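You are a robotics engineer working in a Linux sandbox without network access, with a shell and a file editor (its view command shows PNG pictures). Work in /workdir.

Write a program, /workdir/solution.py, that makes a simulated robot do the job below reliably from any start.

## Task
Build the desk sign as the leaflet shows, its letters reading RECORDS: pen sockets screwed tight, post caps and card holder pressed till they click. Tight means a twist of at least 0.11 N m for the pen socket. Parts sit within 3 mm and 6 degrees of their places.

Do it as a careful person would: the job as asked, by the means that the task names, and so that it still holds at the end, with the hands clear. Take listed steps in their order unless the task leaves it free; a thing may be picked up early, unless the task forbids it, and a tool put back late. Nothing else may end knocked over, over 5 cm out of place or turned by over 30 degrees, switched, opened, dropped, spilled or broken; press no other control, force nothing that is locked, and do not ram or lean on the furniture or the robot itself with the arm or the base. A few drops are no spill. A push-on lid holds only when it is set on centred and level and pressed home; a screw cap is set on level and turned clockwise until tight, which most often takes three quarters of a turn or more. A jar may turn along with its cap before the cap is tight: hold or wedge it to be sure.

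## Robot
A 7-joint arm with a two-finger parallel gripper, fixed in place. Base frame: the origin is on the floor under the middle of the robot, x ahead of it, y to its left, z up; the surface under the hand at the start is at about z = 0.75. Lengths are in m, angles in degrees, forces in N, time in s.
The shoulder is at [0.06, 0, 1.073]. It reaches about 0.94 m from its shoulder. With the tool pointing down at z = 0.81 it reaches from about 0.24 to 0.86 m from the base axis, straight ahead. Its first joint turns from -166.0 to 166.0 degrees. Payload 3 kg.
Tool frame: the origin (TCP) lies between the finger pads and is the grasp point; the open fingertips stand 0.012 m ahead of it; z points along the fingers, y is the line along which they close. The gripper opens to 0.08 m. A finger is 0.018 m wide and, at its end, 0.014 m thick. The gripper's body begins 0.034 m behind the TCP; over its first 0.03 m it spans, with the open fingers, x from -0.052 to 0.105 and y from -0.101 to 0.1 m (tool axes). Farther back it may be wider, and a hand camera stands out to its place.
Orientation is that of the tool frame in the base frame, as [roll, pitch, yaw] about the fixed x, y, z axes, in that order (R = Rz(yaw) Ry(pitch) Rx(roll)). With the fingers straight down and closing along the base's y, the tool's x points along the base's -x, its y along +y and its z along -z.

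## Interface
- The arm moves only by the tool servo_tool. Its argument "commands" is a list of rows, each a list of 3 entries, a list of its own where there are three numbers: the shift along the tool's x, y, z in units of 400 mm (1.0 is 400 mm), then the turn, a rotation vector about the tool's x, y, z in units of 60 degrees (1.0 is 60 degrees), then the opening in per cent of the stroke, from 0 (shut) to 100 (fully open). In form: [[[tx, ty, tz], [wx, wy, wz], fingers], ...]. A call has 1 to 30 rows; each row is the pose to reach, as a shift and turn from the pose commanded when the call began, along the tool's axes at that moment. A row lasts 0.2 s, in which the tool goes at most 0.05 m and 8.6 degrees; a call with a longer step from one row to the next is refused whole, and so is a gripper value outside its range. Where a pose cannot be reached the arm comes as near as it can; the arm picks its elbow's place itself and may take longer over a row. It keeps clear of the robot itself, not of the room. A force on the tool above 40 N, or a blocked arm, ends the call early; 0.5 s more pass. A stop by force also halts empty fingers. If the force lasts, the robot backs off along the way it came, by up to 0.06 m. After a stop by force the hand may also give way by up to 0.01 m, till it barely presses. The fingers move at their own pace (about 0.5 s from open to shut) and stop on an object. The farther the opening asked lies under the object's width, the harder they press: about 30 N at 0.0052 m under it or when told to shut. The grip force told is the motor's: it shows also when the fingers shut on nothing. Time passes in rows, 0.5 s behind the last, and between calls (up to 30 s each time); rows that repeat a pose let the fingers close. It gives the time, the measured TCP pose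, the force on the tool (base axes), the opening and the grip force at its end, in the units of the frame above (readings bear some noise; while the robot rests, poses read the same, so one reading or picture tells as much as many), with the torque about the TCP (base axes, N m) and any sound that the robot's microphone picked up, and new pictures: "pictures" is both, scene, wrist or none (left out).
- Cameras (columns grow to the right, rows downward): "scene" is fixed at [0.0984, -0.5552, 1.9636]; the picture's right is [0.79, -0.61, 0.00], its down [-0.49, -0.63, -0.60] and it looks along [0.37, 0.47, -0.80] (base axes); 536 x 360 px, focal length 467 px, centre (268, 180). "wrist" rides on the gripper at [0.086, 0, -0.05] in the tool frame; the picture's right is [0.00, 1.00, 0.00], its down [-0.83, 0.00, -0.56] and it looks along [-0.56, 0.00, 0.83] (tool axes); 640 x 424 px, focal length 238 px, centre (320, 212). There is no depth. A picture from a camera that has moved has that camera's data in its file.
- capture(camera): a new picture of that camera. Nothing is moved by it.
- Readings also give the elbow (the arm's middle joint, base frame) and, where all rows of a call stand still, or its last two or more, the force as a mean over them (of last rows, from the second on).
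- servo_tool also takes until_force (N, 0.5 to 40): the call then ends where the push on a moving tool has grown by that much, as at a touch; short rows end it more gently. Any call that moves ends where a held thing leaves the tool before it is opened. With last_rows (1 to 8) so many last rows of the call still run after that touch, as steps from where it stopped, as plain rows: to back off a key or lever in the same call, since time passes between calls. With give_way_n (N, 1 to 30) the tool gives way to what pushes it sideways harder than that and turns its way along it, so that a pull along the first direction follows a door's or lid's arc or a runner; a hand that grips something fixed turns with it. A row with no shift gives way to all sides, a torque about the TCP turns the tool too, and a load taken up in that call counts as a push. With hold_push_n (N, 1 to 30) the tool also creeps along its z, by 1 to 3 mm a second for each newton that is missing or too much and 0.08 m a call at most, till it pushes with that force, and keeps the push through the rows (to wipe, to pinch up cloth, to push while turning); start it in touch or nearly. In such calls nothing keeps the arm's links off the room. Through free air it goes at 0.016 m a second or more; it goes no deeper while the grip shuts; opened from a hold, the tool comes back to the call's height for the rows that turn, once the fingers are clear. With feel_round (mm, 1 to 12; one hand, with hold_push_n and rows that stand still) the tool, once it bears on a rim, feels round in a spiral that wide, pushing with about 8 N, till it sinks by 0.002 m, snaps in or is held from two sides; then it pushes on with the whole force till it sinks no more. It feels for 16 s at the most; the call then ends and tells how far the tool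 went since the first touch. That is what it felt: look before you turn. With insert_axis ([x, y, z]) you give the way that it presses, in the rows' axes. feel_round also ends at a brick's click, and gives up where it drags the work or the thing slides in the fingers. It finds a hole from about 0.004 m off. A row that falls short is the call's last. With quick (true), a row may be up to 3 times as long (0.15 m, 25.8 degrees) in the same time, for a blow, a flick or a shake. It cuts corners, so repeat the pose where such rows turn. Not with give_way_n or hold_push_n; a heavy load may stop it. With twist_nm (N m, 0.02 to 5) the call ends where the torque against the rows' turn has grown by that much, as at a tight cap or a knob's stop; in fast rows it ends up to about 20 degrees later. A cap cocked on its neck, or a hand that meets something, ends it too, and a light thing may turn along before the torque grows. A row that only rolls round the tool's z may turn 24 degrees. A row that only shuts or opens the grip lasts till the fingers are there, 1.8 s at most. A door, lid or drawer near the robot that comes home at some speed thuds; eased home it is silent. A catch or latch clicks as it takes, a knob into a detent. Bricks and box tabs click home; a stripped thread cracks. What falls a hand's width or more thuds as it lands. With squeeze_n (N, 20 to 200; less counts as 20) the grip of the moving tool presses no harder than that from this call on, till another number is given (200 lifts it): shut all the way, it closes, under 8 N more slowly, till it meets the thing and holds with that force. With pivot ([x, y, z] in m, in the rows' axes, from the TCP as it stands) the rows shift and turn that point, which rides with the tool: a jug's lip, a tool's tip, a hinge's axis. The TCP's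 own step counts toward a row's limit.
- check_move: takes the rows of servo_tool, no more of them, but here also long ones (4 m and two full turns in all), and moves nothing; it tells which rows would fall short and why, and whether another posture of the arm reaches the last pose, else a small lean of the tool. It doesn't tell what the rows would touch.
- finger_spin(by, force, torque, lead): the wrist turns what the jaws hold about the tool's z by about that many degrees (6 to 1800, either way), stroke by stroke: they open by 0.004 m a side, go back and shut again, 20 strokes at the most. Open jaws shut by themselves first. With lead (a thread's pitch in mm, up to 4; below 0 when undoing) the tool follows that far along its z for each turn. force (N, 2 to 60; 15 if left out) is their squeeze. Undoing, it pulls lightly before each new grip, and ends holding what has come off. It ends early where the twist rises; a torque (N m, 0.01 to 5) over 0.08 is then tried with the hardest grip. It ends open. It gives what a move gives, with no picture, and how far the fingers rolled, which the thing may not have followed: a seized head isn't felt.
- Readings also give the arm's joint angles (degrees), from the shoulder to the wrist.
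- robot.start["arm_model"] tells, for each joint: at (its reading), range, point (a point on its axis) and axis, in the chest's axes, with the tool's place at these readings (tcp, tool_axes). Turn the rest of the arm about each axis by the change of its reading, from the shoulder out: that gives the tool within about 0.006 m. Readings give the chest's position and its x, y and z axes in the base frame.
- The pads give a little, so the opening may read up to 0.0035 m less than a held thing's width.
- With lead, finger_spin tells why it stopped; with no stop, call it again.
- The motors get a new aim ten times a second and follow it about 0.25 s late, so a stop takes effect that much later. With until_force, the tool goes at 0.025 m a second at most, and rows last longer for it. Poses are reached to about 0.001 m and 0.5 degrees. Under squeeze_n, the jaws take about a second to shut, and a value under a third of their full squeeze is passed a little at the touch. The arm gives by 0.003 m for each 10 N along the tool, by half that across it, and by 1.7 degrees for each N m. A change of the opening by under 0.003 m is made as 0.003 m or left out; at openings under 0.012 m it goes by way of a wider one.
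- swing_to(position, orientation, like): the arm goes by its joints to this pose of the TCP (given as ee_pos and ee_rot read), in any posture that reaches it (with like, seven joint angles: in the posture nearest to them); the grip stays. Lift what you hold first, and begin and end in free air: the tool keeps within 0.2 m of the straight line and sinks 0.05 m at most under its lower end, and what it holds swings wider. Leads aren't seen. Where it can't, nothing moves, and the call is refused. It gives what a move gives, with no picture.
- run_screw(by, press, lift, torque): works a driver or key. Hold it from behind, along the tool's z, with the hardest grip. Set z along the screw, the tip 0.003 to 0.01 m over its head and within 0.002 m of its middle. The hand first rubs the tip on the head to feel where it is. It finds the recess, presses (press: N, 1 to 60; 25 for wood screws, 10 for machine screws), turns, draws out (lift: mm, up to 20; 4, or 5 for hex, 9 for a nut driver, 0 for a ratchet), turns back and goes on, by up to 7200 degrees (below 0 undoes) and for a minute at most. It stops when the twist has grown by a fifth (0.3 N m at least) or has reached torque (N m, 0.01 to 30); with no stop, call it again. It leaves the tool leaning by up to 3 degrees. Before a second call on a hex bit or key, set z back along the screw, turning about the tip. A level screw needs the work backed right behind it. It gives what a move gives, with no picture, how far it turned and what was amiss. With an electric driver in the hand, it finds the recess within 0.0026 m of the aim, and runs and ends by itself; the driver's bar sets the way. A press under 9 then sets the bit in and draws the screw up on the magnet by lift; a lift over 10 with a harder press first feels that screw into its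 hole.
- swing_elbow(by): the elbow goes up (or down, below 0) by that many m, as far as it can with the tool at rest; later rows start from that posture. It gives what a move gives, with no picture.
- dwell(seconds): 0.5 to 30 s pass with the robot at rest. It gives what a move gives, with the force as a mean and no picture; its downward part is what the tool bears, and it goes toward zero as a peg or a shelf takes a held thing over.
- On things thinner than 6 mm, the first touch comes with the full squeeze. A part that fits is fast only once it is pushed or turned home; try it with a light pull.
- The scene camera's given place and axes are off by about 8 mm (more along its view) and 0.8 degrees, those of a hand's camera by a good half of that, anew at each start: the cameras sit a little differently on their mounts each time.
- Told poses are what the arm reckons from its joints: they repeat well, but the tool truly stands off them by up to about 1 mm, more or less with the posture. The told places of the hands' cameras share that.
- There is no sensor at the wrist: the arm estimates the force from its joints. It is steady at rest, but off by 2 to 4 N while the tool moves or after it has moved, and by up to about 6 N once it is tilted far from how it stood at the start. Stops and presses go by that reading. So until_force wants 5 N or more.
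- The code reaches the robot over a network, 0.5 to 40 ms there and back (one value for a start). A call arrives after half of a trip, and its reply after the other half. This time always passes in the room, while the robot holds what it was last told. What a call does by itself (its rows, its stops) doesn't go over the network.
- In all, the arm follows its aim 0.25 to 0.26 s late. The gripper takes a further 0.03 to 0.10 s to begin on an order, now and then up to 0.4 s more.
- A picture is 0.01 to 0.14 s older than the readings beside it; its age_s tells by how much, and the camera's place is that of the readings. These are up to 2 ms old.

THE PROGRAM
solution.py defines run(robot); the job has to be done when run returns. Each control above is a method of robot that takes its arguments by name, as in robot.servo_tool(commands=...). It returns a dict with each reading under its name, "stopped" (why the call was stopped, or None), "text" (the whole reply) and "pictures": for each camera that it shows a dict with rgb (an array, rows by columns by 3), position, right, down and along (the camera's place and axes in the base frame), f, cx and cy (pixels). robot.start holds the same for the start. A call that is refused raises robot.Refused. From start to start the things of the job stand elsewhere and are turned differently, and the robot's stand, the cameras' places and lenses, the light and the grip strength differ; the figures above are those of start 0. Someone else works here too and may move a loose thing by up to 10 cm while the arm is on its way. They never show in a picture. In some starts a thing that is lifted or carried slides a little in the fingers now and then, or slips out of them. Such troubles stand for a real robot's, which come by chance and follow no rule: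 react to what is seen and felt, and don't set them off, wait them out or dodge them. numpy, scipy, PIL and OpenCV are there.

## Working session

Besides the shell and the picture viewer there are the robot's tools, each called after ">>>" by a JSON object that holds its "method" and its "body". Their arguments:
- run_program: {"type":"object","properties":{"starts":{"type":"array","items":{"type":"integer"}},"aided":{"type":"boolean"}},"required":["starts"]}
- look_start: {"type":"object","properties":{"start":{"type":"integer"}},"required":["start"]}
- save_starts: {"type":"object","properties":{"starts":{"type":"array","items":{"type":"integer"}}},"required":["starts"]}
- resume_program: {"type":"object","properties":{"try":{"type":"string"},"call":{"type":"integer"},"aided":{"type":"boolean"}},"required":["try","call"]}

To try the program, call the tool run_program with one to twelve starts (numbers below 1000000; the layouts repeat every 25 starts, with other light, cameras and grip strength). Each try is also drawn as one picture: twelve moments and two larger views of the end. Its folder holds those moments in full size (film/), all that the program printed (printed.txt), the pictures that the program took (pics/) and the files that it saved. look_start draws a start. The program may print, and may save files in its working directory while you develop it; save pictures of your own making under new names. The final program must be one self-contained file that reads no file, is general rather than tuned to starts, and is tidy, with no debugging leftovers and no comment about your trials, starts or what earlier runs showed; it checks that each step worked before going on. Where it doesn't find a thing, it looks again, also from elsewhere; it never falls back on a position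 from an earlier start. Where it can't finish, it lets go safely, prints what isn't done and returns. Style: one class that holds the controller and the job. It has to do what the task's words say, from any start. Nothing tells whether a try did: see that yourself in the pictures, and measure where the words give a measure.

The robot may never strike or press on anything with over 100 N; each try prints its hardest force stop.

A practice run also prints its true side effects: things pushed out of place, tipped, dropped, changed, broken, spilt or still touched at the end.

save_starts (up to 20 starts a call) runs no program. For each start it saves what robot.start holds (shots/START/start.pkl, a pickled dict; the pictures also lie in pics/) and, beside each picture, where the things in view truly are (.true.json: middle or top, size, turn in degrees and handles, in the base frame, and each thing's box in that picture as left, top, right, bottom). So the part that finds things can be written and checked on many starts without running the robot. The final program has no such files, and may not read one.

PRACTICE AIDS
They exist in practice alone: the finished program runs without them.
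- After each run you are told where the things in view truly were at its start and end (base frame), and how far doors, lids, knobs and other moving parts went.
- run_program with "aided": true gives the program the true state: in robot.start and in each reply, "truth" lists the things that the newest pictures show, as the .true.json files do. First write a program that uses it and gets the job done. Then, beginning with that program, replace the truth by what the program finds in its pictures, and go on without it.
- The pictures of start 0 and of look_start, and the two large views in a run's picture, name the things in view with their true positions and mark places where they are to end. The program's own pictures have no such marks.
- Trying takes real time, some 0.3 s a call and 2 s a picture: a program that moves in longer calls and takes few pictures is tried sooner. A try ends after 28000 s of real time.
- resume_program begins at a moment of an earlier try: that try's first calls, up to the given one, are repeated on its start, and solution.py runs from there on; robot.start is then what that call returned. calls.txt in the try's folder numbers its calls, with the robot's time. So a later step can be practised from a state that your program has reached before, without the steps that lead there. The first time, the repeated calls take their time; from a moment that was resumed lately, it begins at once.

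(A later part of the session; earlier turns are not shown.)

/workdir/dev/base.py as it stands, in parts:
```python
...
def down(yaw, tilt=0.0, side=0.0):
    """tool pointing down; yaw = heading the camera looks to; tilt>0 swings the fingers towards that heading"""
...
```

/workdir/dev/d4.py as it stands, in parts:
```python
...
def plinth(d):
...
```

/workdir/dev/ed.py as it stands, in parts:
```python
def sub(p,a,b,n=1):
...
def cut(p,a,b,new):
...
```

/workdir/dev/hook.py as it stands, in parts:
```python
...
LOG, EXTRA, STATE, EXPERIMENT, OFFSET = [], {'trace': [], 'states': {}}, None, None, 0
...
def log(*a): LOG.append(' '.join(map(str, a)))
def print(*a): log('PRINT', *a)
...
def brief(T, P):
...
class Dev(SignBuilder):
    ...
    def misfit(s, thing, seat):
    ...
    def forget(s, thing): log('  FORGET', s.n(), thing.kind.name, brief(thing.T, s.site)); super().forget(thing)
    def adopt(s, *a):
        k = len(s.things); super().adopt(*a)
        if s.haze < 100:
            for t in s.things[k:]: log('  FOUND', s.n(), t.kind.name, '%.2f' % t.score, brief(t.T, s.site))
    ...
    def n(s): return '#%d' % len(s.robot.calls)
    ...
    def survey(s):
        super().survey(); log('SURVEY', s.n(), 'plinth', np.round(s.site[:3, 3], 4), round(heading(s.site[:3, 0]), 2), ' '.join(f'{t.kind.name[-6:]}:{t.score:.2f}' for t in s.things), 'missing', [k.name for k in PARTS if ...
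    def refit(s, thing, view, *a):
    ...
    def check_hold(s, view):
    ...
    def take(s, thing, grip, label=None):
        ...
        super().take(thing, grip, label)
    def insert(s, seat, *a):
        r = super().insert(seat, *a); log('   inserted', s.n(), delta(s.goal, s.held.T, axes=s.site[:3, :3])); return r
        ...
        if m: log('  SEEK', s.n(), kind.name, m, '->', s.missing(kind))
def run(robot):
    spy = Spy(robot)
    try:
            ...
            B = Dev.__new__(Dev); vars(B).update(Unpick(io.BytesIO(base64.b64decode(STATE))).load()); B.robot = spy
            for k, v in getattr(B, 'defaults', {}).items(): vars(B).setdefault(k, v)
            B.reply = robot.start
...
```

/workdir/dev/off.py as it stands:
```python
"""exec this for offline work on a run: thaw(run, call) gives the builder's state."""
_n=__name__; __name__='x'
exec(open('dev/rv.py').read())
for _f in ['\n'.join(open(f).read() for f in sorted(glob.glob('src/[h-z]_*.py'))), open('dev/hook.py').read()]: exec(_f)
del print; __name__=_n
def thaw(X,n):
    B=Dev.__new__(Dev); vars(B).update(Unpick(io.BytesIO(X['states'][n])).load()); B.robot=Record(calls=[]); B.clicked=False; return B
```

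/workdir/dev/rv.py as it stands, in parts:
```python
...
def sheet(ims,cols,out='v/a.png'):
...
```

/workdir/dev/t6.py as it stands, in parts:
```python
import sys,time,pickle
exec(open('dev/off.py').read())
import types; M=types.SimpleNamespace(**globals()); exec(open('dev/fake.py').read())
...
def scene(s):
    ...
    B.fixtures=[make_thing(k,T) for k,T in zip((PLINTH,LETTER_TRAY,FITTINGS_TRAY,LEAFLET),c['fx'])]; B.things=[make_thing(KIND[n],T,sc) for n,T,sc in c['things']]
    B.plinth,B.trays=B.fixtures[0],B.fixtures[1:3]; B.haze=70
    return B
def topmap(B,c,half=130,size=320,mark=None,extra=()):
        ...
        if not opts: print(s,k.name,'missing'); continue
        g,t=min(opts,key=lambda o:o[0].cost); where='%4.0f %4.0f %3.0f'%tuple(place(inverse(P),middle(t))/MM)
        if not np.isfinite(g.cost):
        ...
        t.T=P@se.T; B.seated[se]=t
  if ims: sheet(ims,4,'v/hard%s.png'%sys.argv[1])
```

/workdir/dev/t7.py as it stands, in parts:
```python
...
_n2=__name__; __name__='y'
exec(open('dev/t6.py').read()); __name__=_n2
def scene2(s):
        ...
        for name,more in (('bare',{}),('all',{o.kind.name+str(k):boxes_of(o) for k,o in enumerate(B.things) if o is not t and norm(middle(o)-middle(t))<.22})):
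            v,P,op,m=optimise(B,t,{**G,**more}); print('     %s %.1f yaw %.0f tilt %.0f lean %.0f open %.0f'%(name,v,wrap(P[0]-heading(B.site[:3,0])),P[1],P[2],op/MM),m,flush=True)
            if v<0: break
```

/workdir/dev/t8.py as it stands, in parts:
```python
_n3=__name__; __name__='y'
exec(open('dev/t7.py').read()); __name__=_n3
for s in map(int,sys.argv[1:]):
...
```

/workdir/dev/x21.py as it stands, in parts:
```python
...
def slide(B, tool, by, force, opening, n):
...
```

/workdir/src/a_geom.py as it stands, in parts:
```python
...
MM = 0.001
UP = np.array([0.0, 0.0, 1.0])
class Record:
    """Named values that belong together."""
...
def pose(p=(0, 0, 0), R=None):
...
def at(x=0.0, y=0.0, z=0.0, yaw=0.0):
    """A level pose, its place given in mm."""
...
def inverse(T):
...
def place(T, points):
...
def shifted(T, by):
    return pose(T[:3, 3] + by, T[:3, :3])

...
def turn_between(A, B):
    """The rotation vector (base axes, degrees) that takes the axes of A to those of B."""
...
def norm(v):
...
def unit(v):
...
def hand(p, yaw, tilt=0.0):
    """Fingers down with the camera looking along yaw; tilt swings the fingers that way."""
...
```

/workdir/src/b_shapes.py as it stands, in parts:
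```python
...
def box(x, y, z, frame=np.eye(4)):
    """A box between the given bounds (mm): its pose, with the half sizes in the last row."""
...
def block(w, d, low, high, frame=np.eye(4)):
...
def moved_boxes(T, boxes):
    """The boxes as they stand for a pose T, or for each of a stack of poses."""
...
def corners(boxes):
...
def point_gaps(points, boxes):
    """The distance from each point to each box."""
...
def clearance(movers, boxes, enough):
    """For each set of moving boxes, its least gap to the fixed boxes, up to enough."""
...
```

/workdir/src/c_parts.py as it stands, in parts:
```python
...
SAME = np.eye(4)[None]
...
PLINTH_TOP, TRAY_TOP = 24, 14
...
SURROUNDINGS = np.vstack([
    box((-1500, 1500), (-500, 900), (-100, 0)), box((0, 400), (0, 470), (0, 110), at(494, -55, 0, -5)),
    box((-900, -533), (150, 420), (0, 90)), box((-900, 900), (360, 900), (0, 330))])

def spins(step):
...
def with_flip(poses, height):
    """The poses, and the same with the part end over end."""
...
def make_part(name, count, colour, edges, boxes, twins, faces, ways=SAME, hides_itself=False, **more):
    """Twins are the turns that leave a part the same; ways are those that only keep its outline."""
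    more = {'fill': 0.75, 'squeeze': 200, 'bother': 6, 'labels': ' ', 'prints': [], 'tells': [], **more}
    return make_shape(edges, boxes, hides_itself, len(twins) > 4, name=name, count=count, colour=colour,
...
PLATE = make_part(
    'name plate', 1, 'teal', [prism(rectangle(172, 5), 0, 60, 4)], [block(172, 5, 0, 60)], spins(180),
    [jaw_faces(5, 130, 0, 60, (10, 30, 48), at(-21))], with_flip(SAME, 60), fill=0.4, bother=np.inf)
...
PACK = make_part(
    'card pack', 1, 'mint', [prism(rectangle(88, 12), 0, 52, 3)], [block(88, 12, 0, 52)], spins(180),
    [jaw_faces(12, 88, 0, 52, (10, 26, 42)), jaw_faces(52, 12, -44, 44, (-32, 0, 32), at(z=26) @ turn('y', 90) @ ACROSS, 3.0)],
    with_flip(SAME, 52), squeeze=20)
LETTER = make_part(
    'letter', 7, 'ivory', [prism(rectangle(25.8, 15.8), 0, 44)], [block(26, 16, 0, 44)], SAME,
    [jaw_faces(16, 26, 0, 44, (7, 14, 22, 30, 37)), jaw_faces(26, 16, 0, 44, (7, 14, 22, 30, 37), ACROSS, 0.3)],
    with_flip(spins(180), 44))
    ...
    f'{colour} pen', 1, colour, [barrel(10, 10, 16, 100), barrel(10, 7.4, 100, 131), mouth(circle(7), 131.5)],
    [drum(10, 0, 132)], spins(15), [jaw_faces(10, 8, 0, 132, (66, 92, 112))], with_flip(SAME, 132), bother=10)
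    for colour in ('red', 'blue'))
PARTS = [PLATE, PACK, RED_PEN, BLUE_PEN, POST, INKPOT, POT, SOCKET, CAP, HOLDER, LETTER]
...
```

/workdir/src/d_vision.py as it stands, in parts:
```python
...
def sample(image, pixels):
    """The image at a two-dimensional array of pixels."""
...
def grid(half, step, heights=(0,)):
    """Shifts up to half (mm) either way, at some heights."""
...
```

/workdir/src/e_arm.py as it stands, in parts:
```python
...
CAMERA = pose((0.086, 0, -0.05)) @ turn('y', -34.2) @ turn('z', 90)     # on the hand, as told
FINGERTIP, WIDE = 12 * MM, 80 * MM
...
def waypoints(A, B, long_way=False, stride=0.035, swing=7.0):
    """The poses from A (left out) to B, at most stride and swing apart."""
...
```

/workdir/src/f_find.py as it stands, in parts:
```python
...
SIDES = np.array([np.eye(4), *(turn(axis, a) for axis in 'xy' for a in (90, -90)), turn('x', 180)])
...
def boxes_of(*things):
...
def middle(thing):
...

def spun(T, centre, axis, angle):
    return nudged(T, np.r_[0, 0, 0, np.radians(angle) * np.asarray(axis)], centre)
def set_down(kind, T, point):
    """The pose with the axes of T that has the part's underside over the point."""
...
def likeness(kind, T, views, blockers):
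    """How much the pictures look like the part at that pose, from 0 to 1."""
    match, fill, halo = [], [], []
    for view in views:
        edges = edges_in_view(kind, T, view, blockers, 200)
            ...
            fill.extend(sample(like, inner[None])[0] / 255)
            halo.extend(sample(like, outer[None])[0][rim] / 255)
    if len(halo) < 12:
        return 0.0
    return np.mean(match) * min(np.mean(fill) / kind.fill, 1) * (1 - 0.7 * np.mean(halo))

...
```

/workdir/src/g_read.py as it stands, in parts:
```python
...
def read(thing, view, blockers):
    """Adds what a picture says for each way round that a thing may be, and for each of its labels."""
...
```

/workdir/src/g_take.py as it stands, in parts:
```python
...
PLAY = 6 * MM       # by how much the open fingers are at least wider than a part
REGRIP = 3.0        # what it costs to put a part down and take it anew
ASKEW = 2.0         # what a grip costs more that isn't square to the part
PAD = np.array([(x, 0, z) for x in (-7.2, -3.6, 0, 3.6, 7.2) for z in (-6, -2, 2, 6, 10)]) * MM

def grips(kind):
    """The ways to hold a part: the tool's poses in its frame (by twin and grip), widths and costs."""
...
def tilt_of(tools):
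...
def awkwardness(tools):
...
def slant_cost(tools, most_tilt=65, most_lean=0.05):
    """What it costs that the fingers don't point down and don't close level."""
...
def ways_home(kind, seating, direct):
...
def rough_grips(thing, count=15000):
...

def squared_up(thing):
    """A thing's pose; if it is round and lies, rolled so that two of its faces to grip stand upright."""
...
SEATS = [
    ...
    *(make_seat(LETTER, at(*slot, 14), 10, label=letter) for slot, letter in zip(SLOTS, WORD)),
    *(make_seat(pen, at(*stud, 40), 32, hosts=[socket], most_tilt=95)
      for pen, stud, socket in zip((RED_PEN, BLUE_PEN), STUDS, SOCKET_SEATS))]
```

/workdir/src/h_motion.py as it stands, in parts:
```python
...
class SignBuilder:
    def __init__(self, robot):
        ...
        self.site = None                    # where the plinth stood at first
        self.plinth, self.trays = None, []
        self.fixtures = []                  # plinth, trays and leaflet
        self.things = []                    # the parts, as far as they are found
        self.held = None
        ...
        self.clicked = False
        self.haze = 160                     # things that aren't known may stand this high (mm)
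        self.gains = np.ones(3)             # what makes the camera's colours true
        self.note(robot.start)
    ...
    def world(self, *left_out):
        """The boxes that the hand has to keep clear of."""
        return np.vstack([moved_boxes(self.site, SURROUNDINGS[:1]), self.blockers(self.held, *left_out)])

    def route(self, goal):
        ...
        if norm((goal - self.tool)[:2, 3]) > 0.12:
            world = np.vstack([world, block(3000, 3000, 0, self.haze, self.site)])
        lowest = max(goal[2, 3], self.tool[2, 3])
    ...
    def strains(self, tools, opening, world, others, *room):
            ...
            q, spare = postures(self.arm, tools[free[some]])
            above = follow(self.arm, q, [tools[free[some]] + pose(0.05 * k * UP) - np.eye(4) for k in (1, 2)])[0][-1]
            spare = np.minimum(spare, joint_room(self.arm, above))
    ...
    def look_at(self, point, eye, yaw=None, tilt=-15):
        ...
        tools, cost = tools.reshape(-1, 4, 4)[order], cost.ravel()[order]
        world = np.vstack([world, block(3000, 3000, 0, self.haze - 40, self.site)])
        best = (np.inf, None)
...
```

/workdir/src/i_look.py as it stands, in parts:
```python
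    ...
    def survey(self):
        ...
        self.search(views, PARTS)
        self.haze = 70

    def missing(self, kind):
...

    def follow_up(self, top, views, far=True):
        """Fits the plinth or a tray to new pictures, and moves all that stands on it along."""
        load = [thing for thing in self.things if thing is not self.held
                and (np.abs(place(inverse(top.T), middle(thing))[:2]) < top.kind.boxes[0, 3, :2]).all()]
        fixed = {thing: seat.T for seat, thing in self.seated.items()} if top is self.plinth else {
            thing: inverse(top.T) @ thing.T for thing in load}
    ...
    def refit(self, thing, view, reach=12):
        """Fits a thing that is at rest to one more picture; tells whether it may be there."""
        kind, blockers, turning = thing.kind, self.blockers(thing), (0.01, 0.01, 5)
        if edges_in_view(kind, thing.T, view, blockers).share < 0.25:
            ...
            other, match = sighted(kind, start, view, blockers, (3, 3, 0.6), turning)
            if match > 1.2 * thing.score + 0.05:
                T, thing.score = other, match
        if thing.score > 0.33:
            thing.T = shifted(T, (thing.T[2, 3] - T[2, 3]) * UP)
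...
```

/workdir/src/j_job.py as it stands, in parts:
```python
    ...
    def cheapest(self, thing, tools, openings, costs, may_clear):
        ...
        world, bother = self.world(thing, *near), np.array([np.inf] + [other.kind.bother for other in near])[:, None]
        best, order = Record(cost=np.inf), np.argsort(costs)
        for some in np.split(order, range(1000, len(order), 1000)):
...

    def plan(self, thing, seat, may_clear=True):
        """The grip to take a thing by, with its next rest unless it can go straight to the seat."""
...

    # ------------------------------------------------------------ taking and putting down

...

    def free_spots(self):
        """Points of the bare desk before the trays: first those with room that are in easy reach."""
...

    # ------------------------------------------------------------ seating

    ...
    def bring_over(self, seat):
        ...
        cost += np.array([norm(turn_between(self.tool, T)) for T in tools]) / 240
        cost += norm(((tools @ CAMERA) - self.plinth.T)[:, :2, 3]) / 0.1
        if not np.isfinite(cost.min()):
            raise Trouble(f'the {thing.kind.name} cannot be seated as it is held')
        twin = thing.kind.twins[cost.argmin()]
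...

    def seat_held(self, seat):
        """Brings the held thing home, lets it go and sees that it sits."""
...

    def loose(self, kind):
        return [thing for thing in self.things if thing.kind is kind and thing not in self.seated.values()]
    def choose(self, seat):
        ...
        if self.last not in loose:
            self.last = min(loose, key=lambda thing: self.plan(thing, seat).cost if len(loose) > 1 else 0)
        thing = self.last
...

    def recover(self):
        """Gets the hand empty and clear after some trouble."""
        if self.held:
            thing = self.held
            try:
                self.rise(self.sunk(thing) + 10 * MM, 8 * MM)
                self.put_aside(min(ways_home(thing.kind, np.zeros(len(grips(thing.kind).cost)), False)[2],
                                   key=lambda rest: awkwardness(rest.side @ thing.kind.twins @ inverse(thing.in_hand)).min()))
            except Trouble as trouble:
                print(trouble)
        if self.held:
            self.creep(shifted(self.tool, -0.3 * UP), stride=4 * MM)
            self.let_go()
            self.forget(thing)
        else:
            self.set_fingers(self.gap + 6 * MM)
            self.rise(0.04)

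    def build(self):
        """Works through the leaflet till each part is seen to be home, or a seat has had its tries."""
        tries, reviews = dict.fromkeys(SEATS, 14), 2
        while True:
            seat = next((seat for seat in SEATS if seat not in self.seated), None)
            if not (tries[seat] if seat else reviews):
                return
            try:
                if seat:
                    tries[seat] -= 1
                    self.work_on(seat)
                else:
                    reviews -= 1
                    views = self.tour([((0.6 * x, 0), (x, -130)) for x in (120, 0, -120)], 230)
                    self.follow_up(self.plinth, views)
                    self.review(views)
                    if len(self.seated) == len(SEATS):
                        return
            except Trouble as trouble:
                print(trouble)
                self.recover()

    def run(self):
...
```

>>> {"method": "resume_program", "body": {"try": "018_start12", "call": 87}}

```text
start 12: the program ran to its end; ended at 237 s after 64 calls; force stops 0; side effects: none; picture: runs/021_start12/film.png
truly, at the start (base frame, m): sign plinth middle [0.685, -0.04, 0.766], turned -90.0 degrees; letter block middle [0.615, 0.315, 0.78], turned -90.0 degrees; letter block middle [0.68, 0.285, 0.78], turned -90.0 degrees; letter block middle [0.512, 0.195, 0.772], turned -127.0 degrees; letter block middle [0.615, 0.375, 0.78], turned -90.0 degrees; letter block middle [0.68, 0.225, 0.78], turned -90.0 degrees; letter block middle [0.68, 0.345, 0.78], turned -90.0 degrees; letter block middle [0.615, 0.255, 0.78], turned -90.0 degrees; grooved post middle [0.748, 0.38, 0.802], turned -90.0 degrees; grooved post middle [0.748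, 0.325, 0.802], turned -90.0 degrees; name plate middle [0.8, 0.285, 0.788], turned -90.0 degrees; red desk pen middle [0.778, -0.455, 0.834], turned -86.0 degrees; blue desk pen middle [0.774, -0.395, 0.834], turned -86.0 degrees; clip pot middle [0.649, -0.267, 0.781], turned 25.0 degrees; card pack middle [0.767, -0.292, 0.794], turned -86.0 degrees; violet inkpot middle [0.607, -0.403, 0.791], turned -158.0 degrees
truly, at the end (base frame, m): sign plinth middle [0.685, -0.04, 0.766], turned -90.0 degrees; letter block middle [0.615, 0.315, 0.78], turned -90.0 degrees; letter block middle [0.68, 0.285, 0.78], turned -90.0 degrees; letter block middle [0.512, 0.195, 0.772], turned -127.0 degrees; letter block middle [0.615, 0.375, 0.78], turned -90.0 degrees; letter block middle [0.68, 0.225, 0.78], turned -90.0 degrees; letter block middle [0.68, 0.345, 0.78], turned -90.0 degrees; letter block middle [0.615, 0.255, 0.78], turned -90.0 degrees; grooved post middle [0.748, 0.38, 0.802], turned -90.0 degrees; grooved post middle [0.748, 0.325, 0.802], turned -90.0 degrees; name plate middle [0.8, 0.285, 0.788], turned -90.0 degrees; red desk pen middle [0.778, -0.455, 0.834], turned -86.0 degrees; blue desk pen middle [0.774, -0.395, 0.834], turned -86.0 degrees; clip pot middle [0.649, -0.267, 0.781], turned 25.0 degrees; card pack middle [0.767, -0.292, 0.794], turned -86.0 degrees; violet inkpot middle [0.467, -0.401, 0.777], turned -150.0 degrees
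truly, parts that move: black-spined folder cover turns from 0 (shut) to 182 (open) degrees: -0 at the start, -0 to -0 on the way, -0 at the end; sky-blue folder cover turns from 0 (shut) to 182 (open) degrees: -0 at the start, -0 to -0 on the way, -0 at the end; yellow folder cover turns from 0 (shut) to 182 (open) degrees: -0 at the start, -0 to -0 on the way, -0 at the end
calls 151 cpu 4
```

```bash
cd /workdir; cut -c1-200 runs/021_start12/log.txt
```

```text
   refit #89 pen socket 0.78 (459.1 -207.1 10.9 | -90.0 -15.0 -121.0) [-0.1 0.2 0.0 | 0.0 0.0 -0.5] [ 1.7 -3.4]
TOOL pen socket (479.6 -219.5 34.4 | -180.0 0.0 -45.1) 0.0 (459.1 -207.1 10.9 | -90.0 -15.0 -121.0) [-3.00143129e-02  1.80039168e-02  3.89906752e-08]
     #94 servo_ until_for=5 z 34.8 F [0.8, 0.3, 0.6] gap 0.0 row 16: touch 
touch [0.4 -0.1 0.4 | -0.0 0.0 0.0]
     #95 servo_ hold_push=7 z 34.7 F [0.0, 1.7, 6.8] gap 0.0  
pressed [0.6 -0.5 0.3 | -0.1 -0.1 0.0]
     #96 servo_ hold_push=7 z 34.8 F [-1.4, -2.3, 7.4] gap 0.0  
moved [-13.2 9.7 0.4 | 0.1 -0.3 0.0] [0.13, 0.13, -0.06]
     #97 servo_ hold_push=7 z 34.7 F [0.1, 0.0, 7.4] gap 0.0  
moved [-30.1 19.6 0.3 | 0.1 -0.1 0.1] [0.0, 0.08, -0.02]
   refit #100 pen socket 0.72 (428.6 -188.3 10.9 | -90.0 -15.0 -120.2) [-0.3 1.1 -0.0 | 0.0 0.0 0.8] [ 1.6 -3.7]
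   refit #102 pen socket 0.70 (428.9 -187.8 10.9 | -90.0 -15.0 -121.5) [0.0 0.0 -0.0 | 0.0 0.0 -1.3] [ 1.6 -3.7]
TOOL pen socket (455.9 -211.8 29.4 | 180.0 -25.0 119.9) 0.6944444444444438 (428.9 -187.8 10.9 | -90.0 -15.0 -121.5) [ 2.55863982e-02 -1.56632125e-02 -1.62865628e-07]
     #108 servo_ until_for=5 z 37.4 F [0.5, 1.6, 0.4] gap 0.0 row 8: touch 
touch [0.6 -0.3 8.0 | 0.0 -0.2 0.2]
     #109 servo_ hold_push=7 z 37.3 F [1.3, 3.8, 8.5] gap 0.0  
pressed [0.9 -0.4 7.9 | -0.2 -0.4 0.1]
     #110 servo_ hold_push=7 z 36.3 F [0.9, 0.3, 2.2] gap 0.0  
moved [13.1 -7.6 6.9 | 0.3 -0.1 0.1] [0.25, 0.25, -0.03]
     #111 servo_ hold_push=7 z 29.8 F [0.7, -0.3, 0.5] gap 0.0  
moved [25.9 -15.8 0.4 | 0.2 0.0 0.1] [0.28, 0.27, 0.05]
   refit #113 pen socket 0.82 (432.0 -195.0 10.9 | -90.0 -15.0 -113.2) [-20.9 11.5 0.0 | -0.0 -0.0 8.2] [ 1.6 -3.7]
   refit #115 pen socket 0.66 (431.7 -195.6 10.9 | -90.0 -15.0 -112.8) [-0.3 -0.4 -0.0 | 0.0 -0.0 0.5] [ 1.6 -3.7]
TOOL pen socket (453.8 -204.9 34.4 | -180.0 0.0 -45.1) 0.0 (431.7 -195.6 10.9 | -90.0 -15.0 -112.8) [-9.67459308e-03 -2.30521636e-02 -3.09025787e-07]
     #120 servo_ until_for=5 z 34.9 F [-0.6, 0.0, 1.0] gap 0.0 row 16: touch 
touch [1.2 -0.1 0.5 | -0.1 -0.4 -0.2]
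     #121 servo_ hold_push=7 z 34.7 F [-0.2, 0.4, 7.4] gap 0.0  
pressed [1.7 -0.3 0.3 | -0.1 -0.6 -0.1]
     #122 servo_ hold_push=7 z 34.8 F [0.2, 4.8, 7.6] gap 0.0  
moved [-5.0 -9.5 0.4 | 0.4 -0.1 0.1] [0.02, 0.08, -0.13]
     #123 servo_ hold_push=7 z 34.7 F [-0.1, 3.5, 7.2] gap 0.0  
moved [-9.6 -21.3 0.3 | 0.6 -0.3 0.1] [-0.03, -0.02, -0.16]
   refit #126 pen socket 0.72 (428.3 -206.7 10.9 | -90.0 -15.0 -114.4) [6.0 11.3 0.0 | 0.0 0.0 -1.6] [ 1.5 -3.9]
   refit #128 pen socket 0.74 (429.1 -205.9 10.9 | -90.0 -15.0 -116.1) [0.5 0.2 0.0 | 0.0 0.0 -1.8] [ 1.5 -3.9]
TOOL pen socket (457.2 -227.9 29.4 | 180.0 -25.0 119.9) 0.6944444444444438 (429.1 -205.9 10.9 | -90.0 -15.0 -116.1) [-2.83909387e-02 -9.69301813e-03 -1.09209989e-07]
     #133 servo_ until_for=5 z 37.2 F [0.1, -0.9, 0.2] gap 0.0 row 8: touch 
touch [0.8 -0.2 7.8 | 0.0 -0.0 0.1]
     #134 servo_ hold_push=7 z 37.1 F [-0.6, 1.8, 6.5] gap 0.0  
pressed [0.6 -0.1 7.7 | -0.1 -0.2 0.1]
     #135 servo_ hold_push=7 z 36.0 F [1.3, -0.6, 1.0] gap 0.0  
moved [-13.1 -5.1 6.6 | 0.2 -0.3 -0.1] [0.07, 0.42, 0.06]
     #136 servo_ hold_push=7 z 28.2 F [-0.7, -1.1, 0.3] gap 0.0  
moved [-28.6 -9.7 -1.2 | 0.1 -0.0 0.1] [0.14, 0.12, -0.05]
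   refit #138 pen socket 0.69 (409.9 -202.5 10.9 | -90.0 -15.0 -109.5) [10.3 15.6 0.0 | -0.0 -0.0 6.7] [ 1.5 -3.9]
   refit #140 pen socket 0.71 (409.8 -202.8 10.9 | -90.0 -15.0 -109.5) [-0.2 -0.2 -0.0 | -0.0 0.0 0.0] [ 1.5 -3.9]
TOOL pen socket (439.7 -223.4 25.8 | 180.0 -40.0 119.9) 1.7777777777777781 (409.8 -202.8 10.9 | -90.0 -15.0 -109.5) [ 3.77117703e-02 -1.33350058e-02 -2.15283093e-07]
     #144 servo_ until_for=5 z 37.6 F [1.3, 1.0, -0.5] gap 0.0 row 5: touch 
touch [0.1 -0.2 11.8 | 0.0 -0.0 -0.0]
     #145 servo_ hold_push=7 z 37.5 F [0.3, 2.6, 6.4] gap 0.0  
pressed [0.4 -0.3 11.7 | -0.1 -0.2 0.0]
     #146 servo_ hold_push=7 z 32.4 F [0.0, -0.1, -0.7] gap 0.0  
moved [19.1 -6.9 6.6 | 0.0 0.0 -0.0] [0.05, 0.17, -0.06]
     #147 servo_ hold_push=7 z 14.8 F [-0.8, 3.3, 4.0] gap 0.0  
moved [37.0 -13.8 -11.0 | 0.0 0.1 0.1] [0.14, 0.41, -0.19]
   refit #149 pen socket 0.34 (417.7 -208.3 10.9 | -90.0 -15.0 -100.3) [-28.8 11.4 -0.0 | -0.0 -0.0 9.1] [ 1.5 -3.9]
   refit #151 pen socket 0.71 (409.7 -207.6 10.9 | -90.0 -15.0 -99.0) [-7.9 1.3 -0.0 | -0.0 -0.0 1.3] [ 1.5 -3.9]
calls 151 cpu 4
```

```bash
cd /workdir && rm -f v/a.png; python dev/rv.py 018_start12 half=55 95 101 106 568
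```

```text
(no output)
```

View /workdir/v/a.png

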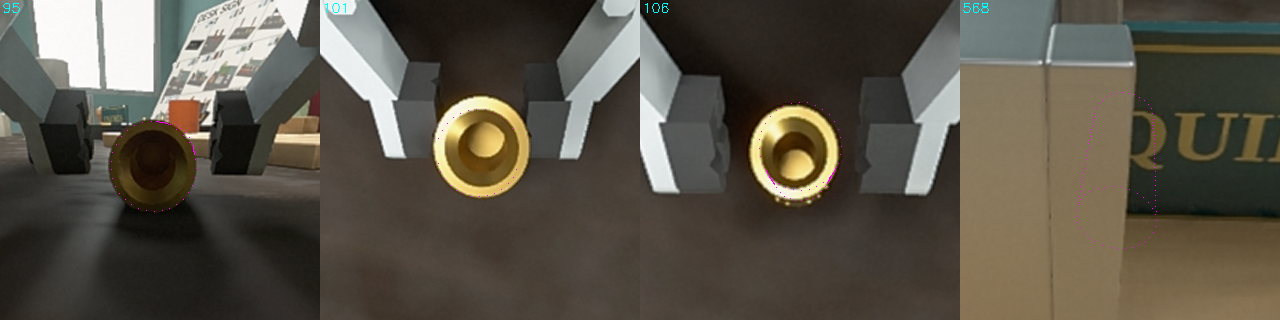

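```bash
cd /workdir && cat dev/ed.py && cp -r src v/src_before_slide && cat > /tmp/e1.py <<'E'
exec(open('dev/ed.py').read())
G='src/g_take.py'
sub(G,"""ASKEW = 2.0         # what a grip costs more that isn't square to the part
""","""SLIDE = 5.0         # what it costs to slide a part or a tray to where there is more room
ASKEW = 6.0         # what a grip costs more that isn't square to the part
""")
sub(G,'''def squared_up(thing):''','''def bearing_on(points, tilts):
    """Poses of the hand in which the lowest edge of the fingertips lies on one of the points."""
    tools = np.array([hand((0, 0, 0), yaw, tilt) @ at(-9 * np.sign(tilt), 0, -FINGERTIP / MM)
                      for yaw in range(0, 360, 15) for tilt in tilts])
    return np.vstack([shifted(tools, point) for point in points])


def squared_up(thing):''')
sub(G,"at(*stud, 40), 32, hosts","at(*stud, 38), 34, hosts")
sub('a','''    return pose(T[:3, 3] + by, T[:3, :3])''','''    """A pose, or a stack of poses, moved by a vector."""
    return T + (pose(by) - np.eye(4))''')
sub('c',"""    box((-1500, 1500), (-500, 900), (-100, 0)), box((0, 400), (0, 470), (0, 110), at(494, -55, 0, -5)),
    box((-900, -533), (150, 420), (0, 90))""","""    box((-1500, 1500), (-500, 900), (-100, 0)), box((0, 400), (0, 470), (0, 100), at(494, -55, 0, -5)),
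    box((-900, -520), (150, 420), (0, 90))""")
sub('c',"with_flip(SAME, 132), bother=10)","with_flip(SAME, 132),\n    bother=np.inf, wobble=3)")
sub('c',"with_flip(SAME, 52), squeeze=20)","with_flip(SAME, 52), squeeze=20, bother=20)")
sub('c',"'bother': 6, 'labels'","'bother': 6, 'wobble': 0.01, 'labels'")
sub('f',"""    match, fill, halo = [], [], []
""","""    match, fill, halo, shown = [], [], [], 0.0
""")
sub('f',"""            halo.extend(sample(like, outer[None])[0][rim] / 255)
""","""            halo.extend(sample(like, outer[None])[0][rim] / 255)
            shown += edges.share
""")
sub('f',"(1 - 0.7 * np.mean(halo))","(1 - 0.7 * np.mean(halo)) * min(shown / 0.8, 1)")

sub('h',"""        self.haze = 160                     # things that aren't known may stand this high (mm)
""","")
sub('h',"""        self.plinth, self.trays = None, []
""","""        self.plinth, self.trays = None, []
        self.drawn = {}                     # the trays that were drawn forward, with where they stood
""")
sub('h','''        """The boxes that the hand has to keep clear of."""
        return np.vstack([moved_boxes(self.site, SURROUNDINGS[:1]), self.blockers(self.held, *left_out)])
''','''        """The boxes that the hand has to keep clear of; a lost part may still be where it was."""
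        ghosts = [thing for kind in filter(self.missing, PARTS)
                  for thing in [thing for thing in self.lost if thing.kind is kind][-self.missing(kind):]]
        return np.vstack([moved_boxes(self.site, SURROUNDINGS[:1]), self.blockers(self.held, *left_out), boxes_of(*ghosts)])

    def haze(self, less=0):
        """The layer over the desk in which parts that aren't found may stand."""
        height = max([70] + [kind.size[2] / MM + 30 for kind in filter(self.missing, PARTS)])
        return block(3000, 3000, 0, height - less, self.site)
''')
sub('h',"block(3000, 3000, 0, self.haze, self.site)","self.haze()")
sub('h',"block(3000, 3000, 0, self.haze - 40, self.site)","self.haze(40)")
sub('h',"[tools[free[some]] + pose(0.05 * k * UP) - np.eye(4) for k in (1, 2)]","[shifted(tools[free[some]], 0.05 * k * UP) for k in (1, 2)]")
sub('i',"""        self.haze = 70
""","")
sub('i','''    def follow_up(self, top, views, far=True):
        """Fits the plinth or a tray to new pictures, and moves all that stands on it along."""
        load = [thing for thing in self.things if thing is not self.held
                and (np.abs(place(inverse(top.T), middle(thing))[:2]) < top.kind.boxes[0, 3, :2]).all()]
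''','''    def load(self, top):
        """The parts that stand on the plinth or on a tray."""
        return [thing for thing in self.things if thing is not self.held
                and (np.abs(place(inverse(top.T), middle(thing))[:2]) < top.kind.boxes[0, 3, :2]).all()]

    def follow_up(self, top, views, far=True):
        """Fits the plinth or a tray to new pictures, and moves all that stands on it along."""
        load = self.load(top)
''')
sub('i',"kind, blockers, turning = thing.kind, self.blockers(thing), (0.01, 0.01, 5)","kind, blockers, turning = thing.kind, self.blockers(thing), (thing.kind.wobble, thing.kind.wobble, 5)")

cut('j',"    def plan(self, thing, seat, may_clear=True):","    # ------------------------------------------------------------ taking and putting down",'''    def plan(self, thing, seat, freely):
        """The grip to take a thing by, with its next rest unless it can go straight to the seat.

        Freely, the grip may also be askew, or need other parts to be cleared away first.
        """
        kind, options = thing.kind, grips(thing.kind)
        seating = 6 * slant_cost(options.T, seat.most_tilt if seat else 95)
        if seat:
            some, openings = np.isfinite(seating), np.broadcast_to(options.width + PLAY, seating.shape)
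            seating[some] += self.strain(self.plinth.T @ seat.T @ options.T[some], openings[some], self.world(thing))
        to_go, then, stops = ways_home(kind, seating.min(0), bool(seat))
        thing.T = squared_up(thing)
        tools = thing.T @ options.T
        costs = slant_cost(tools, 65, 0.4) + to_go
        best = self.cheapest(thing, tools.reshape(-1, 4, 4), np.tile(options.width + PLAY, len(tools)), costs.ravel(), freely)
        best.then, best.rough = then[best.number % len(then)], False
        stop = max(stops, key=lambda stop: stop.side[2, :3] @ thing.T[2, :3] - 1e-3 * stop.cost)
        if freely and best.cost > stop.cost + ASKEW + 1 and self.sunk(thing) < 5 * MM:
            tools, openings, askew = rough_grips(thing)
            rough = self.cheapest(thing, tools, openings, askew + stop.cost + ASKEW, True)
            if rough.cost < best.cost:
                best, rough.then, rough.rough = rough, stop, True
        best.least = costs.min()
        return best

    def slides(self, thing):
        """The ways to slide a part over what it rests on, with the fingertips on its top."""
        boxes, world, centre = boxes_of(thing), self.world(thing), middle(thing)
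        size, axis = np.ptp(corners(boxes), axis=0), thing.T[:3, 2]
        if self.sunk(thing) > 3 * MM or size[2] > 60 * MM:
            return
        opening = max(np.sort(thing.kind.size)[1] - 26 * MM, 0) * (thing.kind is not PLATE)
        poses = bearing_on([centre + size[2] / 2 * UP], range(-45, 46, 5) if size[2] < 30 * MM else [0])
        ways = (thing.T @ SIDES[np.abs(thing.T[2, :3] @ SIDES[:, :3, 2].T).argmax()] @ spins(30))[:, :3, 0]
        if thing.kind.round and abs(axis[2]) < 0.5:
            poses, ways = poses[np.abs(poses[:, :3, 1] @ axis) < 0.85], np.array([axis, -axis])
        first = self.strain(poses, opening, world, 6 * MM, 2 * MM)
        for way in unit(ways * [1, 1, 0]):
            tools, worst = poses[np.isfinite(first)], first[np.isfinite(first)]
            for by in np.arange(0.02, 0.11, 0.02)[:, None] * way:
                if (not len(tools) or clearance(moved_boxes(pose(by + 3 * MM * UP)[None], boxes), world, 0)[0] < -1.5 * MM
                        or np.ptp(self.level(centre + np.outer([0, 1], by + 0.015 * way))) > 2 * MM):
                    break
                worst = np.maximum(worst, self.strain(shifted(tools, by), opening, world, 6 * MM, 2 * MM))
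                costs = SLIDE + worst + (tilt_of(tools) / 45) ** 2 + norm(by) / 0.05
                yield Record(cost=costs.min(), things=[thing], by=by, tool=tools[costs.argmin()], opening=opening, in_the_way=[])
                tools, worst = tools[np.isfinite(worst)], worst[np.isfinite(worst)]

    def tray_slide(self, tray, by):
        """The way to slide a tray, with the open fingers on its bare top."""
        things = [tray] + self.load(tray)
        tools = bearing_on(place(tray.T, grid(80, 20, [TRAY_TOP])), [0])
        costs = SLIDE + 1 + norm((tools - tray.T)[:, :2, 3]) / 0.1
        for shift, world in ((0 * by, self.world()), (by, self.world(*things))):
            costs += self.strain(shifted(tools, shift + 8 * MM * UP), WIDE, world, 7 * MM, 4 * MM)
        swept = moved_boxes(np.array([pose(share * by) for share in (0.5, 1)]), boxes_of(tray)[:1])
        in_the_way = [other for other in self.things + [self.plinth]
                      if other not in things and clearance(swept, boxes_of(other), 5 * MM).min() < 5 * MM]
        return Record(cost=costs.min() + sum(getattr(other.kind, 'bother', np.inf) for other in in_the_way), things=things,
                      by=by, tool=tools[costs.argmin()], opening=WIDE, in_the_way=in_the_way)

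    def next_move(self, thing, seat, freely):
        """The best way to get at a thing: a grip, or a slide of it or of its tray to where there is room."""
        best = self.plan(thing, seat, freely)
        least = best.least
        if best.cost < least + SLIDE + 0.5:
            return best
        moves = list(self.slides(thing))
        moves += [self.tray_slide(tray, -0.12 * self.site[:3, 1]) for tray in self.trays
                  if freely and tray not in self.drawn and norm(middle(tray) - middle(thing)) < 0.3]
        for move in sorted(moves, key=lambda move: move.cost):
            if move.cost + least < best.cost:
                poses = [other.T for other in move.things]
                shift_all(move.things, move.by)
                move.cost += (self.plan if move.things[0] is thing else self.next_move)(thing, seat, False).cost
                for other, T in zip(move.things, poses):
                    other.T = T
                best = min(best, move, key=lambda move: move.cost)
        return best

''')
sub('j',"best, order = Record(cost=np.inf), np.argsort(costs)","best, order = Record(cost=np.inf, number=0), np.argsort(costs)")
sub('f','''def spun(T, centre, axis, angle):''','''def shift_all(things, by):
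    for thing in things:
        thing.T = shifted(thing.T, by)


def spun(T, centre, axis, angle):''')
sub('j',"""            if match > 1.2 * thing.score + 0.05:
                T, thing.score = other, match
        thing.T, thing.in_hand""","""            if match > 1.2 * thing.score + 0.05 + norm(turn_between(T, other)) / 80:
                T, thing.score = other, match
        thing.T, thing.in_hand""")
cut('j',"    def free_spots(self):","    # ------------------------------------------------------------ seating",'''    def slide(self, move):
        """Bears on a part or a tray with the fingertips and draws it along."""
        thing, tool, self.opening = move.things[0], move.tool, move.opening
        is_tray, before = thing in self.trays, middle(thing)
        self.travel(shifted(tool, 20 * MM * UP), 1 * MM)
        if not is_tray:
            self.make_sure_of(thing, self.snap())
            tool = shifted(tool, middle(thing) - before)
            self.settle(shifted(tool, 8 * MM * UP), 1 * MM, 1)
        if self.creep(shifted(tool, -6 * MM * UP), 5, 1 * MM):
            push = dict(hold_push_n=22 if is_tray else 7, insert_axis=(-self.tool[2, :3]).tolist())
            self.send([self.tool] * 6, **push)
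            self.send(waypoints(self.tool, shifted(self.tool, move.by), stride=5 * MM), **push)
            shift_all(move.things, move.by)
        self.rise(0.05)
        if is_tray:
            self.drawn.setdefault(thing, before)
            self.follow_up(thing, [self.look_near(thing.T, (0, 0, 0), (0, -40, 260))])
        else:
            self.make_sure_of(thing, self.snap(), 20)

    def free_spots(self, reach):
        """Points of the bare desk in front, up to reach (mm) aside: first those with room that are handy."""
        spots = place(self.site, np.array([(x, y, 0) for x in range(-reach, reach + 1, 40) for y in (-180, -220, -260)]) * MM)
        room = np.minimum(point_gaps(spots, self.world()[1:]).min(1), 0.09)
        cramped = np.maximum(0.56 - norm(spots[:, :2]), 0)
        return spots[np.argsort(cramped - room + 0.02 * norm(spots - self.tool[:3, 3]) + (room < 0.05))]

    def resting_place(self, rest, reach):
        """Where on the free desk to lay the held thing, turned so that the next grip can be had."""
        thing, world, opening = self.held, self.world(), self.gap + PLAY
        sides = rest.side @ thing.kind.twins
        side = sides[awkwardness(sides @ inverse(thing.in_hand)).argmin()]
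        best = (np.inf, None)
        for spot in self.free_spots(reach)[:24:2]:
            stands = pose(spot) @ spins(15)
            tools = stands @ side @ inverse(thing.in_hand)
            cost = self.strain(tools, opening, world, 4 * MM, -2 * MM)
            cost += np.array([norm(turn_between(self.tool, T)) for T in tools]) / 180
            cost += np.minimum(self.strain(stands @ rest.side @ rest.grip, opening, world), 20)
            best = min(best, (cost.min(), stands[cost.argmin()] @ side), key=lambda pair: pair[0])
            if best[0] < 6:
                break
        if best[1] is None:
            raise Trouble(f'the {thing.kind.name} cannot be put down so')
        return best[1]

    def put_aside(self, rest, reach=480):
        """Puts the held thing down on the free desk."""
        thing = self.held
        for _ in range(3):
            goal = self.resting_place(rest, reach)
            self.travel(shifted(goal, 20 * MM * UP) @ inverse(thing.in_hand))
            self.check_hold(self.snap())
            if norm(turn_between(thing.T, goal)) < 6:
                break
        self.settle(shifted(goal, 6 * MM * UP) @ inverse(thing.in_hand), 0.5 * MM, 1)
        self.creep(shifted(goal, -12 * MM * UP) @ inverse(thing.in_hand), 6, 0.7 * MM)
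        level = shifted(goal, (middle(thing) - place(goal, thing.kind.centre)) * [1, 1, 0])
        self.let_go()
        thing.T = level
        self.make_sure_of(thing, self.snap())

''')
sub('j',"""        cost += norm(((tools @ CAMERA) - self.plinth.T)[:, :2, 3]) / 0.1
""","""        cost += norm(((tools @ CAMERA) - self.plinth.T)[:, :2, 3]) / 0.1
        cost[1:] += 4 * (thing.kind in (PLATE, PACK))       # these keep their fronts to the front
""")
cut('j',"    def seat_held(self, seat):","    def loose(self, kind):",'''    def sits(self, thing, seat, view):
        """Whether a picture shows the part in its seat."""
        self.follow_up(self.plinth, [view], False)
        thing.T = self.plinth.T @ seat.T
        seen = self.refit(thing, view, 6) and self.misfit(thing, seat) < 2
        if not (seen and thing.kind.wobble > 1):
            thing.T = self.plinth.T @ seat.T
        return seen

    def seat_held(self, seat):
        """Brings the held thing home, lets it go and sees that it sits."""
        thing = self.held
        self.tried += [seat] * (seat not in self.tried)
        getattr(self, seat.how)(seat)
        self.seated[seat] = thing
        if self.held:
            self.let_go()
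        if seat in self.fastened:
            thing.T = self.plinth.T @ seat.T
        elif not (self.sits(thing, seat, self.snap())
                  or any(self.sits(thing, seat, view) for view in self.look_round(middle(thing), 80, 240, 3))):
            self.forget(thing)
            raise Trouble(f'the {thing.kind.name} does not seem to sit')

    def handle(self, thing, seat):
        """Brings a thing one step nearer to its seat or, with no seat, out of the way."""
        kind, move = thing.kind, self.next_move(thing, seat, bool(seat))
        if not np.isfinite(move.cost):
            self.forget(thing)
            raise Trouble(f'there is no room to take the {kind.name}')
        if move.in_the_way:
            self.handle(move.in_the_way[0], None)
        elif hasattr(move, 'by'):
            self.slide(move)
        else:
            self.take(thing, move, seat.label if seat and len(kind.ways) > 1 and (kind.tells or kind.prints) else None)
            if move.then:
                self.put_aside(move.then, 480 if seat else 120)
            else:
                self.seat_held(seat)

    def work_on(self, seat):
        if self.held and self.held.kind is seat.kind:
            self.seat_held(seat)
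            return
        thing = self.choose(seat)
        if seat.how == 'insert' and self.misfit(thing, seat) < 0.8 + thing.kind.wobble / 3:
            self.seated[seat] = thing
        else:
            self.handle(thing, seat)

''')
sub('j',"key=lambda thing: self.plan(thing, seat).cost if","key=lambda thing: self.plan(thing, seat, False).cost if")
cut('j',"    def recover(self):","def run(robot):",'''    def recover(self):
        """Gets the hand clear after some trouble, and empty if what it holds can be put down."""
        thing = self.held
        if not thing:
            self.set_fingers(self.gap + 6 * MM)
            self.rise(0.04)
            return
        self.rise(self.sunk(thing) + 10 * MM, 8 * MM)
        stops = ways_home(thing.kind, np.zeros(len(grips(thing.kind).cost)), False)[2]
        self.put_aside(min(stops, key=lambda rest: awkwardness(rest.side @ thing.kind.twins @ inverse(thing.in_hand)).min()))

    def attempt(self, step, *details):
        """Does a step, and recovers if it goes wrong."""
        for action in (lambda: step(*details), self.recover):
            try:
                return action()
            except (Trouble, self.robot.Refused) as trouble:
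                print(trouble)

    def look_over(self):
        """Looks the sign over from the front; what isn't seen in its seat is no longer taken for home."""
        views = self.tour([((0.6 * x, 0), (x, -130)) for x in (120, 0, -120)], 250)
        self.follow_up(self.plinth, views)
        self.review(views)

    def open_seats(self):
        return [seat for seat in SEATS if seat not in self.seated]

    def build(self):
        """Works through the leaflet till each part is seen to be home, or a seat has had its tries."""
        tries = dict.fromkeys(SEATS, 15)
        for _ in range(3):
            while self.open_seats():
                seat = self.open_seats()[0]
                if tries[seat] <= 0:
                    return
                self.attempt(self.work_on, seat)
                tries[seat] -= 1 if self.loose(seat.kind) else 3
            self.attempt(self.look_over)
            if not self.open_seats():
                return

    def push_back(self, tray):
        """Slides a tray back to where it stood."""
        by = self.drawn[tray] - middle(tray)
        if norm(by) > 15 * MM:
            move = self.tray_slide(tray, by * min(0.14 / norm(by), 1))
            if not np.isfinite(move.cost) or move.in_the_way:
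                raise Trouble('a tray cannot be pushed back')
            self.slide(move)

    def leave(self):
        """Sets down what the hand still holds, and takes the hand clear of the desk."""
        if self.held:
            self.travel(shifted(self.tool, self.free_spots(480)[0] + 0.15 * UP - self.tool[:3, 3]))
            self.creep(shifted(self.tool, -0.16 * UP), stride=4 * MM)
            self.let_go()
        self.travel(self.site @ hand((0, -0.2, 0.25), 90))

    def run(self):
        try:
            self.find_plinth()
            self.survey()
        except (Trouble, self.robot.Refused) as trouble:
            print(trouble)
        else:
            self.build()
            for tray in 2 * list(self.drawn) * (not self.held):
                self.attempt(self.push_back, tray)
            self.attempt(self.leave)
        undone = [f'{seat.kind.name} {seat.label}'.strip() for seat in self.open_seats()]
        print('not done: ' + ', '.join(undone) if undone else 'the sign is built')


''')
H='dev/hook.py'
sub(H,"if s.haze < 100:","if EXTRA.get('surveyed') or STATE:")
sub(H,"        super().survey(); log(","        super().survey(); EXTRA['surveyed'] = 1; log(")
sub(H,"    def insert(s, seat, *a):","""    def slide(s, m):
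        log('  SLIDE', s.n(), 'tray' if m.things[0] in s.trays else m.things[0].kind.name, brief(m.things[0].T, s.site), 'by', np.round(m.by @ s.site[:3, :3] / MM), 'tool', brief(m.tool, s.site), 'cost %.1f' % m.cost); super().slide(m)
    def insert(s, seat, *a):""")
sub(H,"for k, v in getattr(B, 'defaults', {}).items(): vars(B).setdefault(k, v)","vars(B).pop('haze', 0); vars(B).setdefault('drawn', {})")
sub('dev/off.py',"B.clicked=False; return B","B.clicked=False; vars(B).pop('haze',0); vars(B).setdefault('drawn',{}); return B")
sub('dev/t6.py',"; B.haze=70","")
E
python /tmp/e1.py && cat > dev/t9.py <<'E'
# offline walk through the plan of each layout
_n4=__name__; __name__='y'
exec(open('dev/t7.py').read()); __name__=_n4
ims=[]
for s in map(int,sys.argv[1:]):
    B=scene2(s); P=B.site; B.missing=lambda k:0
    for se in SEATS:
        k=se.kind; L=B.loose(k)[:1 if k is LETTER else 9]
        if not L: print(s,k.name,'missing'); continue
        t=min(L,key=lambda t:B.plan(t,se,False).cost)
        for rep in range(5):
            t0=time.time(); g=B.next_move(t,se,True); where='%4.0f %4.0f %3.0f'%tuple(place(inverse(P),middle(t))/MM); dt='%.0fs'%(time.time()-t0)
            if not np.isfinite(g.cost):
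                print(s,k.name,where,'NO ROOM',brief(t.T,P),dt,flush=True); im=topmap(B,middle(t),mark=t); cv2.putText(im,str(s),(2,14),0,.5,(255,0,255)); ims.append(im); break
            if g.in_the_way:
                o=g.in_the_way[0]; print(s,k.name,where,'clear',o.kind.name,'%.1f'%g.cost,'then %.1f'%B.next_move(o,None,False).cost,dt,flush=True)
                o.T=set_down(o.kind,o.T,B.free_spots(120)[0])
            elif hasattr(g,'by'):
                print(s,k.name,where,'slide','tray' if g.things[0] in B.trays else 'it',np.round(g.by@P[:3,:3]/MM)[:2],'tilt %.0f'%tilt_of(g.tool),'%.1f'%g.cost,dt,flush=True)
                shift_all(g.things,g.by); B.drawn[g.things[0]]=0
            else:
                if g.rough or rep or g.cost>g.least+5: print(s,k.name,where,'cost %.1f/%.1f open %.0f'%(g.cost,g.least,g.opening/MM),'rough' if g.rough else 'aside' if g.then else 'home','tilt %.0f'%tilt_of(t.T@g.T),dt,flush=True)
                break
        t.T=P@se.T; B.seated[se]=t
if ims: sheet(ims,4,'v/hard%s.png'%sys.argv[1])
E
export OMP_NUM_THREADS=1; (timeout 560 python dev/t9.py 5 11 12 2 10 13 9 > v/o1.txt 2>&1 & timeout 560 python dev/t9.py 15 18 19 21 23 > v/o2.txt 2>&1; wait); cat v/o1.txt v/o2.txt
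```

```text
def sub(p,a,b,n=1):
    p=_f(p); s=open(p).read(); assert a in s,(p,a); open(p,'w').write(s.replace(a,b) if n==0 else s.replace(a,b,n))
def cut(p,a,b,new):
    p=_f(p); s=open(p).read(); i=s.index(a); j=s.index(b,i) if b else len(s); open(p,'w').write(s[:i]+new+s[j:])
def _f(p):
    import glob
    return glob.glob(f'/workdir/src/{p}_*.py')[0] if len(p)==1 else '/workdir/'+p
5 pen socket  210   19  24 cost 10.3/5.0 open 28 aside tilt 0 0s
5 pen socket  226  175  11 clear card holder 30.1 then 14.3 2s
5 pen socket  226  175  11 slide tray [  -0. -120.] tilt 0 24.1 2s
5 pen socket  226  175  11 slide it [  3. -20.] tilt 20 18.1 1s
5 pen socket  229  155  11 cost 10.6/5.0 open 28 aside tilt 15 0s
5 card holder   80 -180  15 cost 13.8/9.9 open 57 rough tilt 7 0s
11 pen socket  279   15  24 cost 10.3/5.1 open 28 aside tilt 0 0s
11 pen socket  432   68  24 NO ROOM (407.6 67.7 24.5 | 90.0 0.0 91.4) 1s
12 pen socket  427   17  25 slide tray [   0. -120.] tilt 0 19.3 2s
12 pen socket  427 -103  25 cost 13.1/5.0 open 54 aside tilt 15 1s
12 pen socket  362  136  11 cost 14.9/5.0 open 28 aside tilt 21 1s
12 post cap -344  150  21 cost 5.3/0.1 open 31 home tilt 30 0s
2 pen socket  332   34  24 slide it [-28. -53.] tilt 35 17.8 3s
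2 pen socket  303  -19  24 cost 10.3/5.0 open 28 aside tilt 0 0s
2 pen socket  313  158  11 slide tray [   0. -120.] tilt 0 21.1 2s
2 pen socket  313  158  11 cost 15.1/5.0 open 28 aside tilt 21 0s
2 post cap -337  145   7 slide it [-9. 18.] tilt 5 6.4 3s
2 post cap -346  163   7 cost 1.0/0.1 open 31 home tilt 0 0s
10 pen socket  250  193  11 slide tray [  -0. -120.] tilt 0 22.6 2s
10 pen socket  250  193  11 cost 16.3/5.0 open 28 aside tilt 21 0s
10 pen socket missing
10 letter  -51   -4  13 NO ROOM (-72.3 -1.5 9.4 | 79.2 -35.2 89.9) 2s
10 letter missing
13 pen socket  305   50  25 cost 12.5/5.0 open 28 aside tilt 15 2s
13 pen socket  231  186  11 slide tray [  -0. -120.] tilt 0 25.0 2s
13 pen socket  231  186  11 slide it [-39. -70.] tilt 25 19.0 1s
13 pen socket  192  117  11 cost 10.4/5.0 open 28 aside tilt 0 0s
13 inkpot  161 -138  11 cost 13.0/6.9 open 36 aside tilt 0 3s
9 pen socket  309   25  23 cost 12.3/5.1 open 54 aside tilt 15 2s
9 pen socket  270  204  10 slide tray [   0. -120.] tilt 0 17.8 2s
9 pen socket  270  204  10 cost 11.5/5.0 open 28 aside tilt 0 1s
9 post cap -435  160   7 slide it [60. -5.] tilt 15 7.6 2s
9 post cap -376  155   7 cost 1.2/0.1 open 31 home tilt 0 0s
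9 letter -244  175   7 slide it [-38. -11.] tilt 30 21.8 3s
9 letter -283  163   7 cost 14.4/7.4 open 32 aside tilt 0 6s
15 pen socket  322  204  10 NO ROOM (334.8 183.3 10.4 | 90.0 -0.0 -148.9) 2s
15 pen socket  223  197  11 NO ROOM (204.6 181.0 10.6 | 90.0 0.0 131.3) 1s
18 pen socket  220   14  23 cost 10.3/5.0 open 28 aside tilt 0 0s
18 pen socket  420  179  11 NO ROOM (420.7 154.5 11.0 | 90.0 0.0 -178.5) 2s
18 post cap -330  161   7 slide it [19.  6.] tilt 5 6.7 3s
18 post cap -311  166   7 cost 1.2/0.1 open 31 home tilt 0 0s
18 letter -426  177   8 cost 15.7/7.8 open 32 aside tilt 15 5s
19 pen socket  352   57  24 slide it [19. -7.] tilt 30 22.8 3s
19 pen socket  371   50  24 cost 16.8/5.0 open 54 aside tilt 15 1s
19 pen socket  233  190  11 NO ROOM (209.8 184.7 10.8 | 90.0 0.0 102.3) 1s
21 pen socket  235  161  11 clear inkpot 22.6 then 10.3 1s
21 pen socket  235  161  11 slide tray [  -0. -120.] tilt 0 16.6 1s
21 pen socket  235  161  11 cost 10.4/5.0 open 28 aside tilt 15 0s
21 pen socket  319  211  10 cost 12.1/5.0 open 54 aside tilt 15 0s
21 post cap missing
21 inkpot -120 -180  15 cost 11.8/6.6 open 29 aside tilt 15 0s
23 pen socket  261  174  11 clear clip pot 26.8 then 10.4 2s
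23 pen socket  261  174  11 slide tray [   0. -120.] tilt 0 20.8 2s
23 pen socket  261  174  11 cost 14.8/5.0 open 28 aside tilt 15 0s
23 pen socket  296  202  11 cost 22.0/5.0 open 55 rough tilt 34 1s
23 clip pot  120 -180  18 cost 12.1/4.8 open 42 aside tilt 15 1s
```

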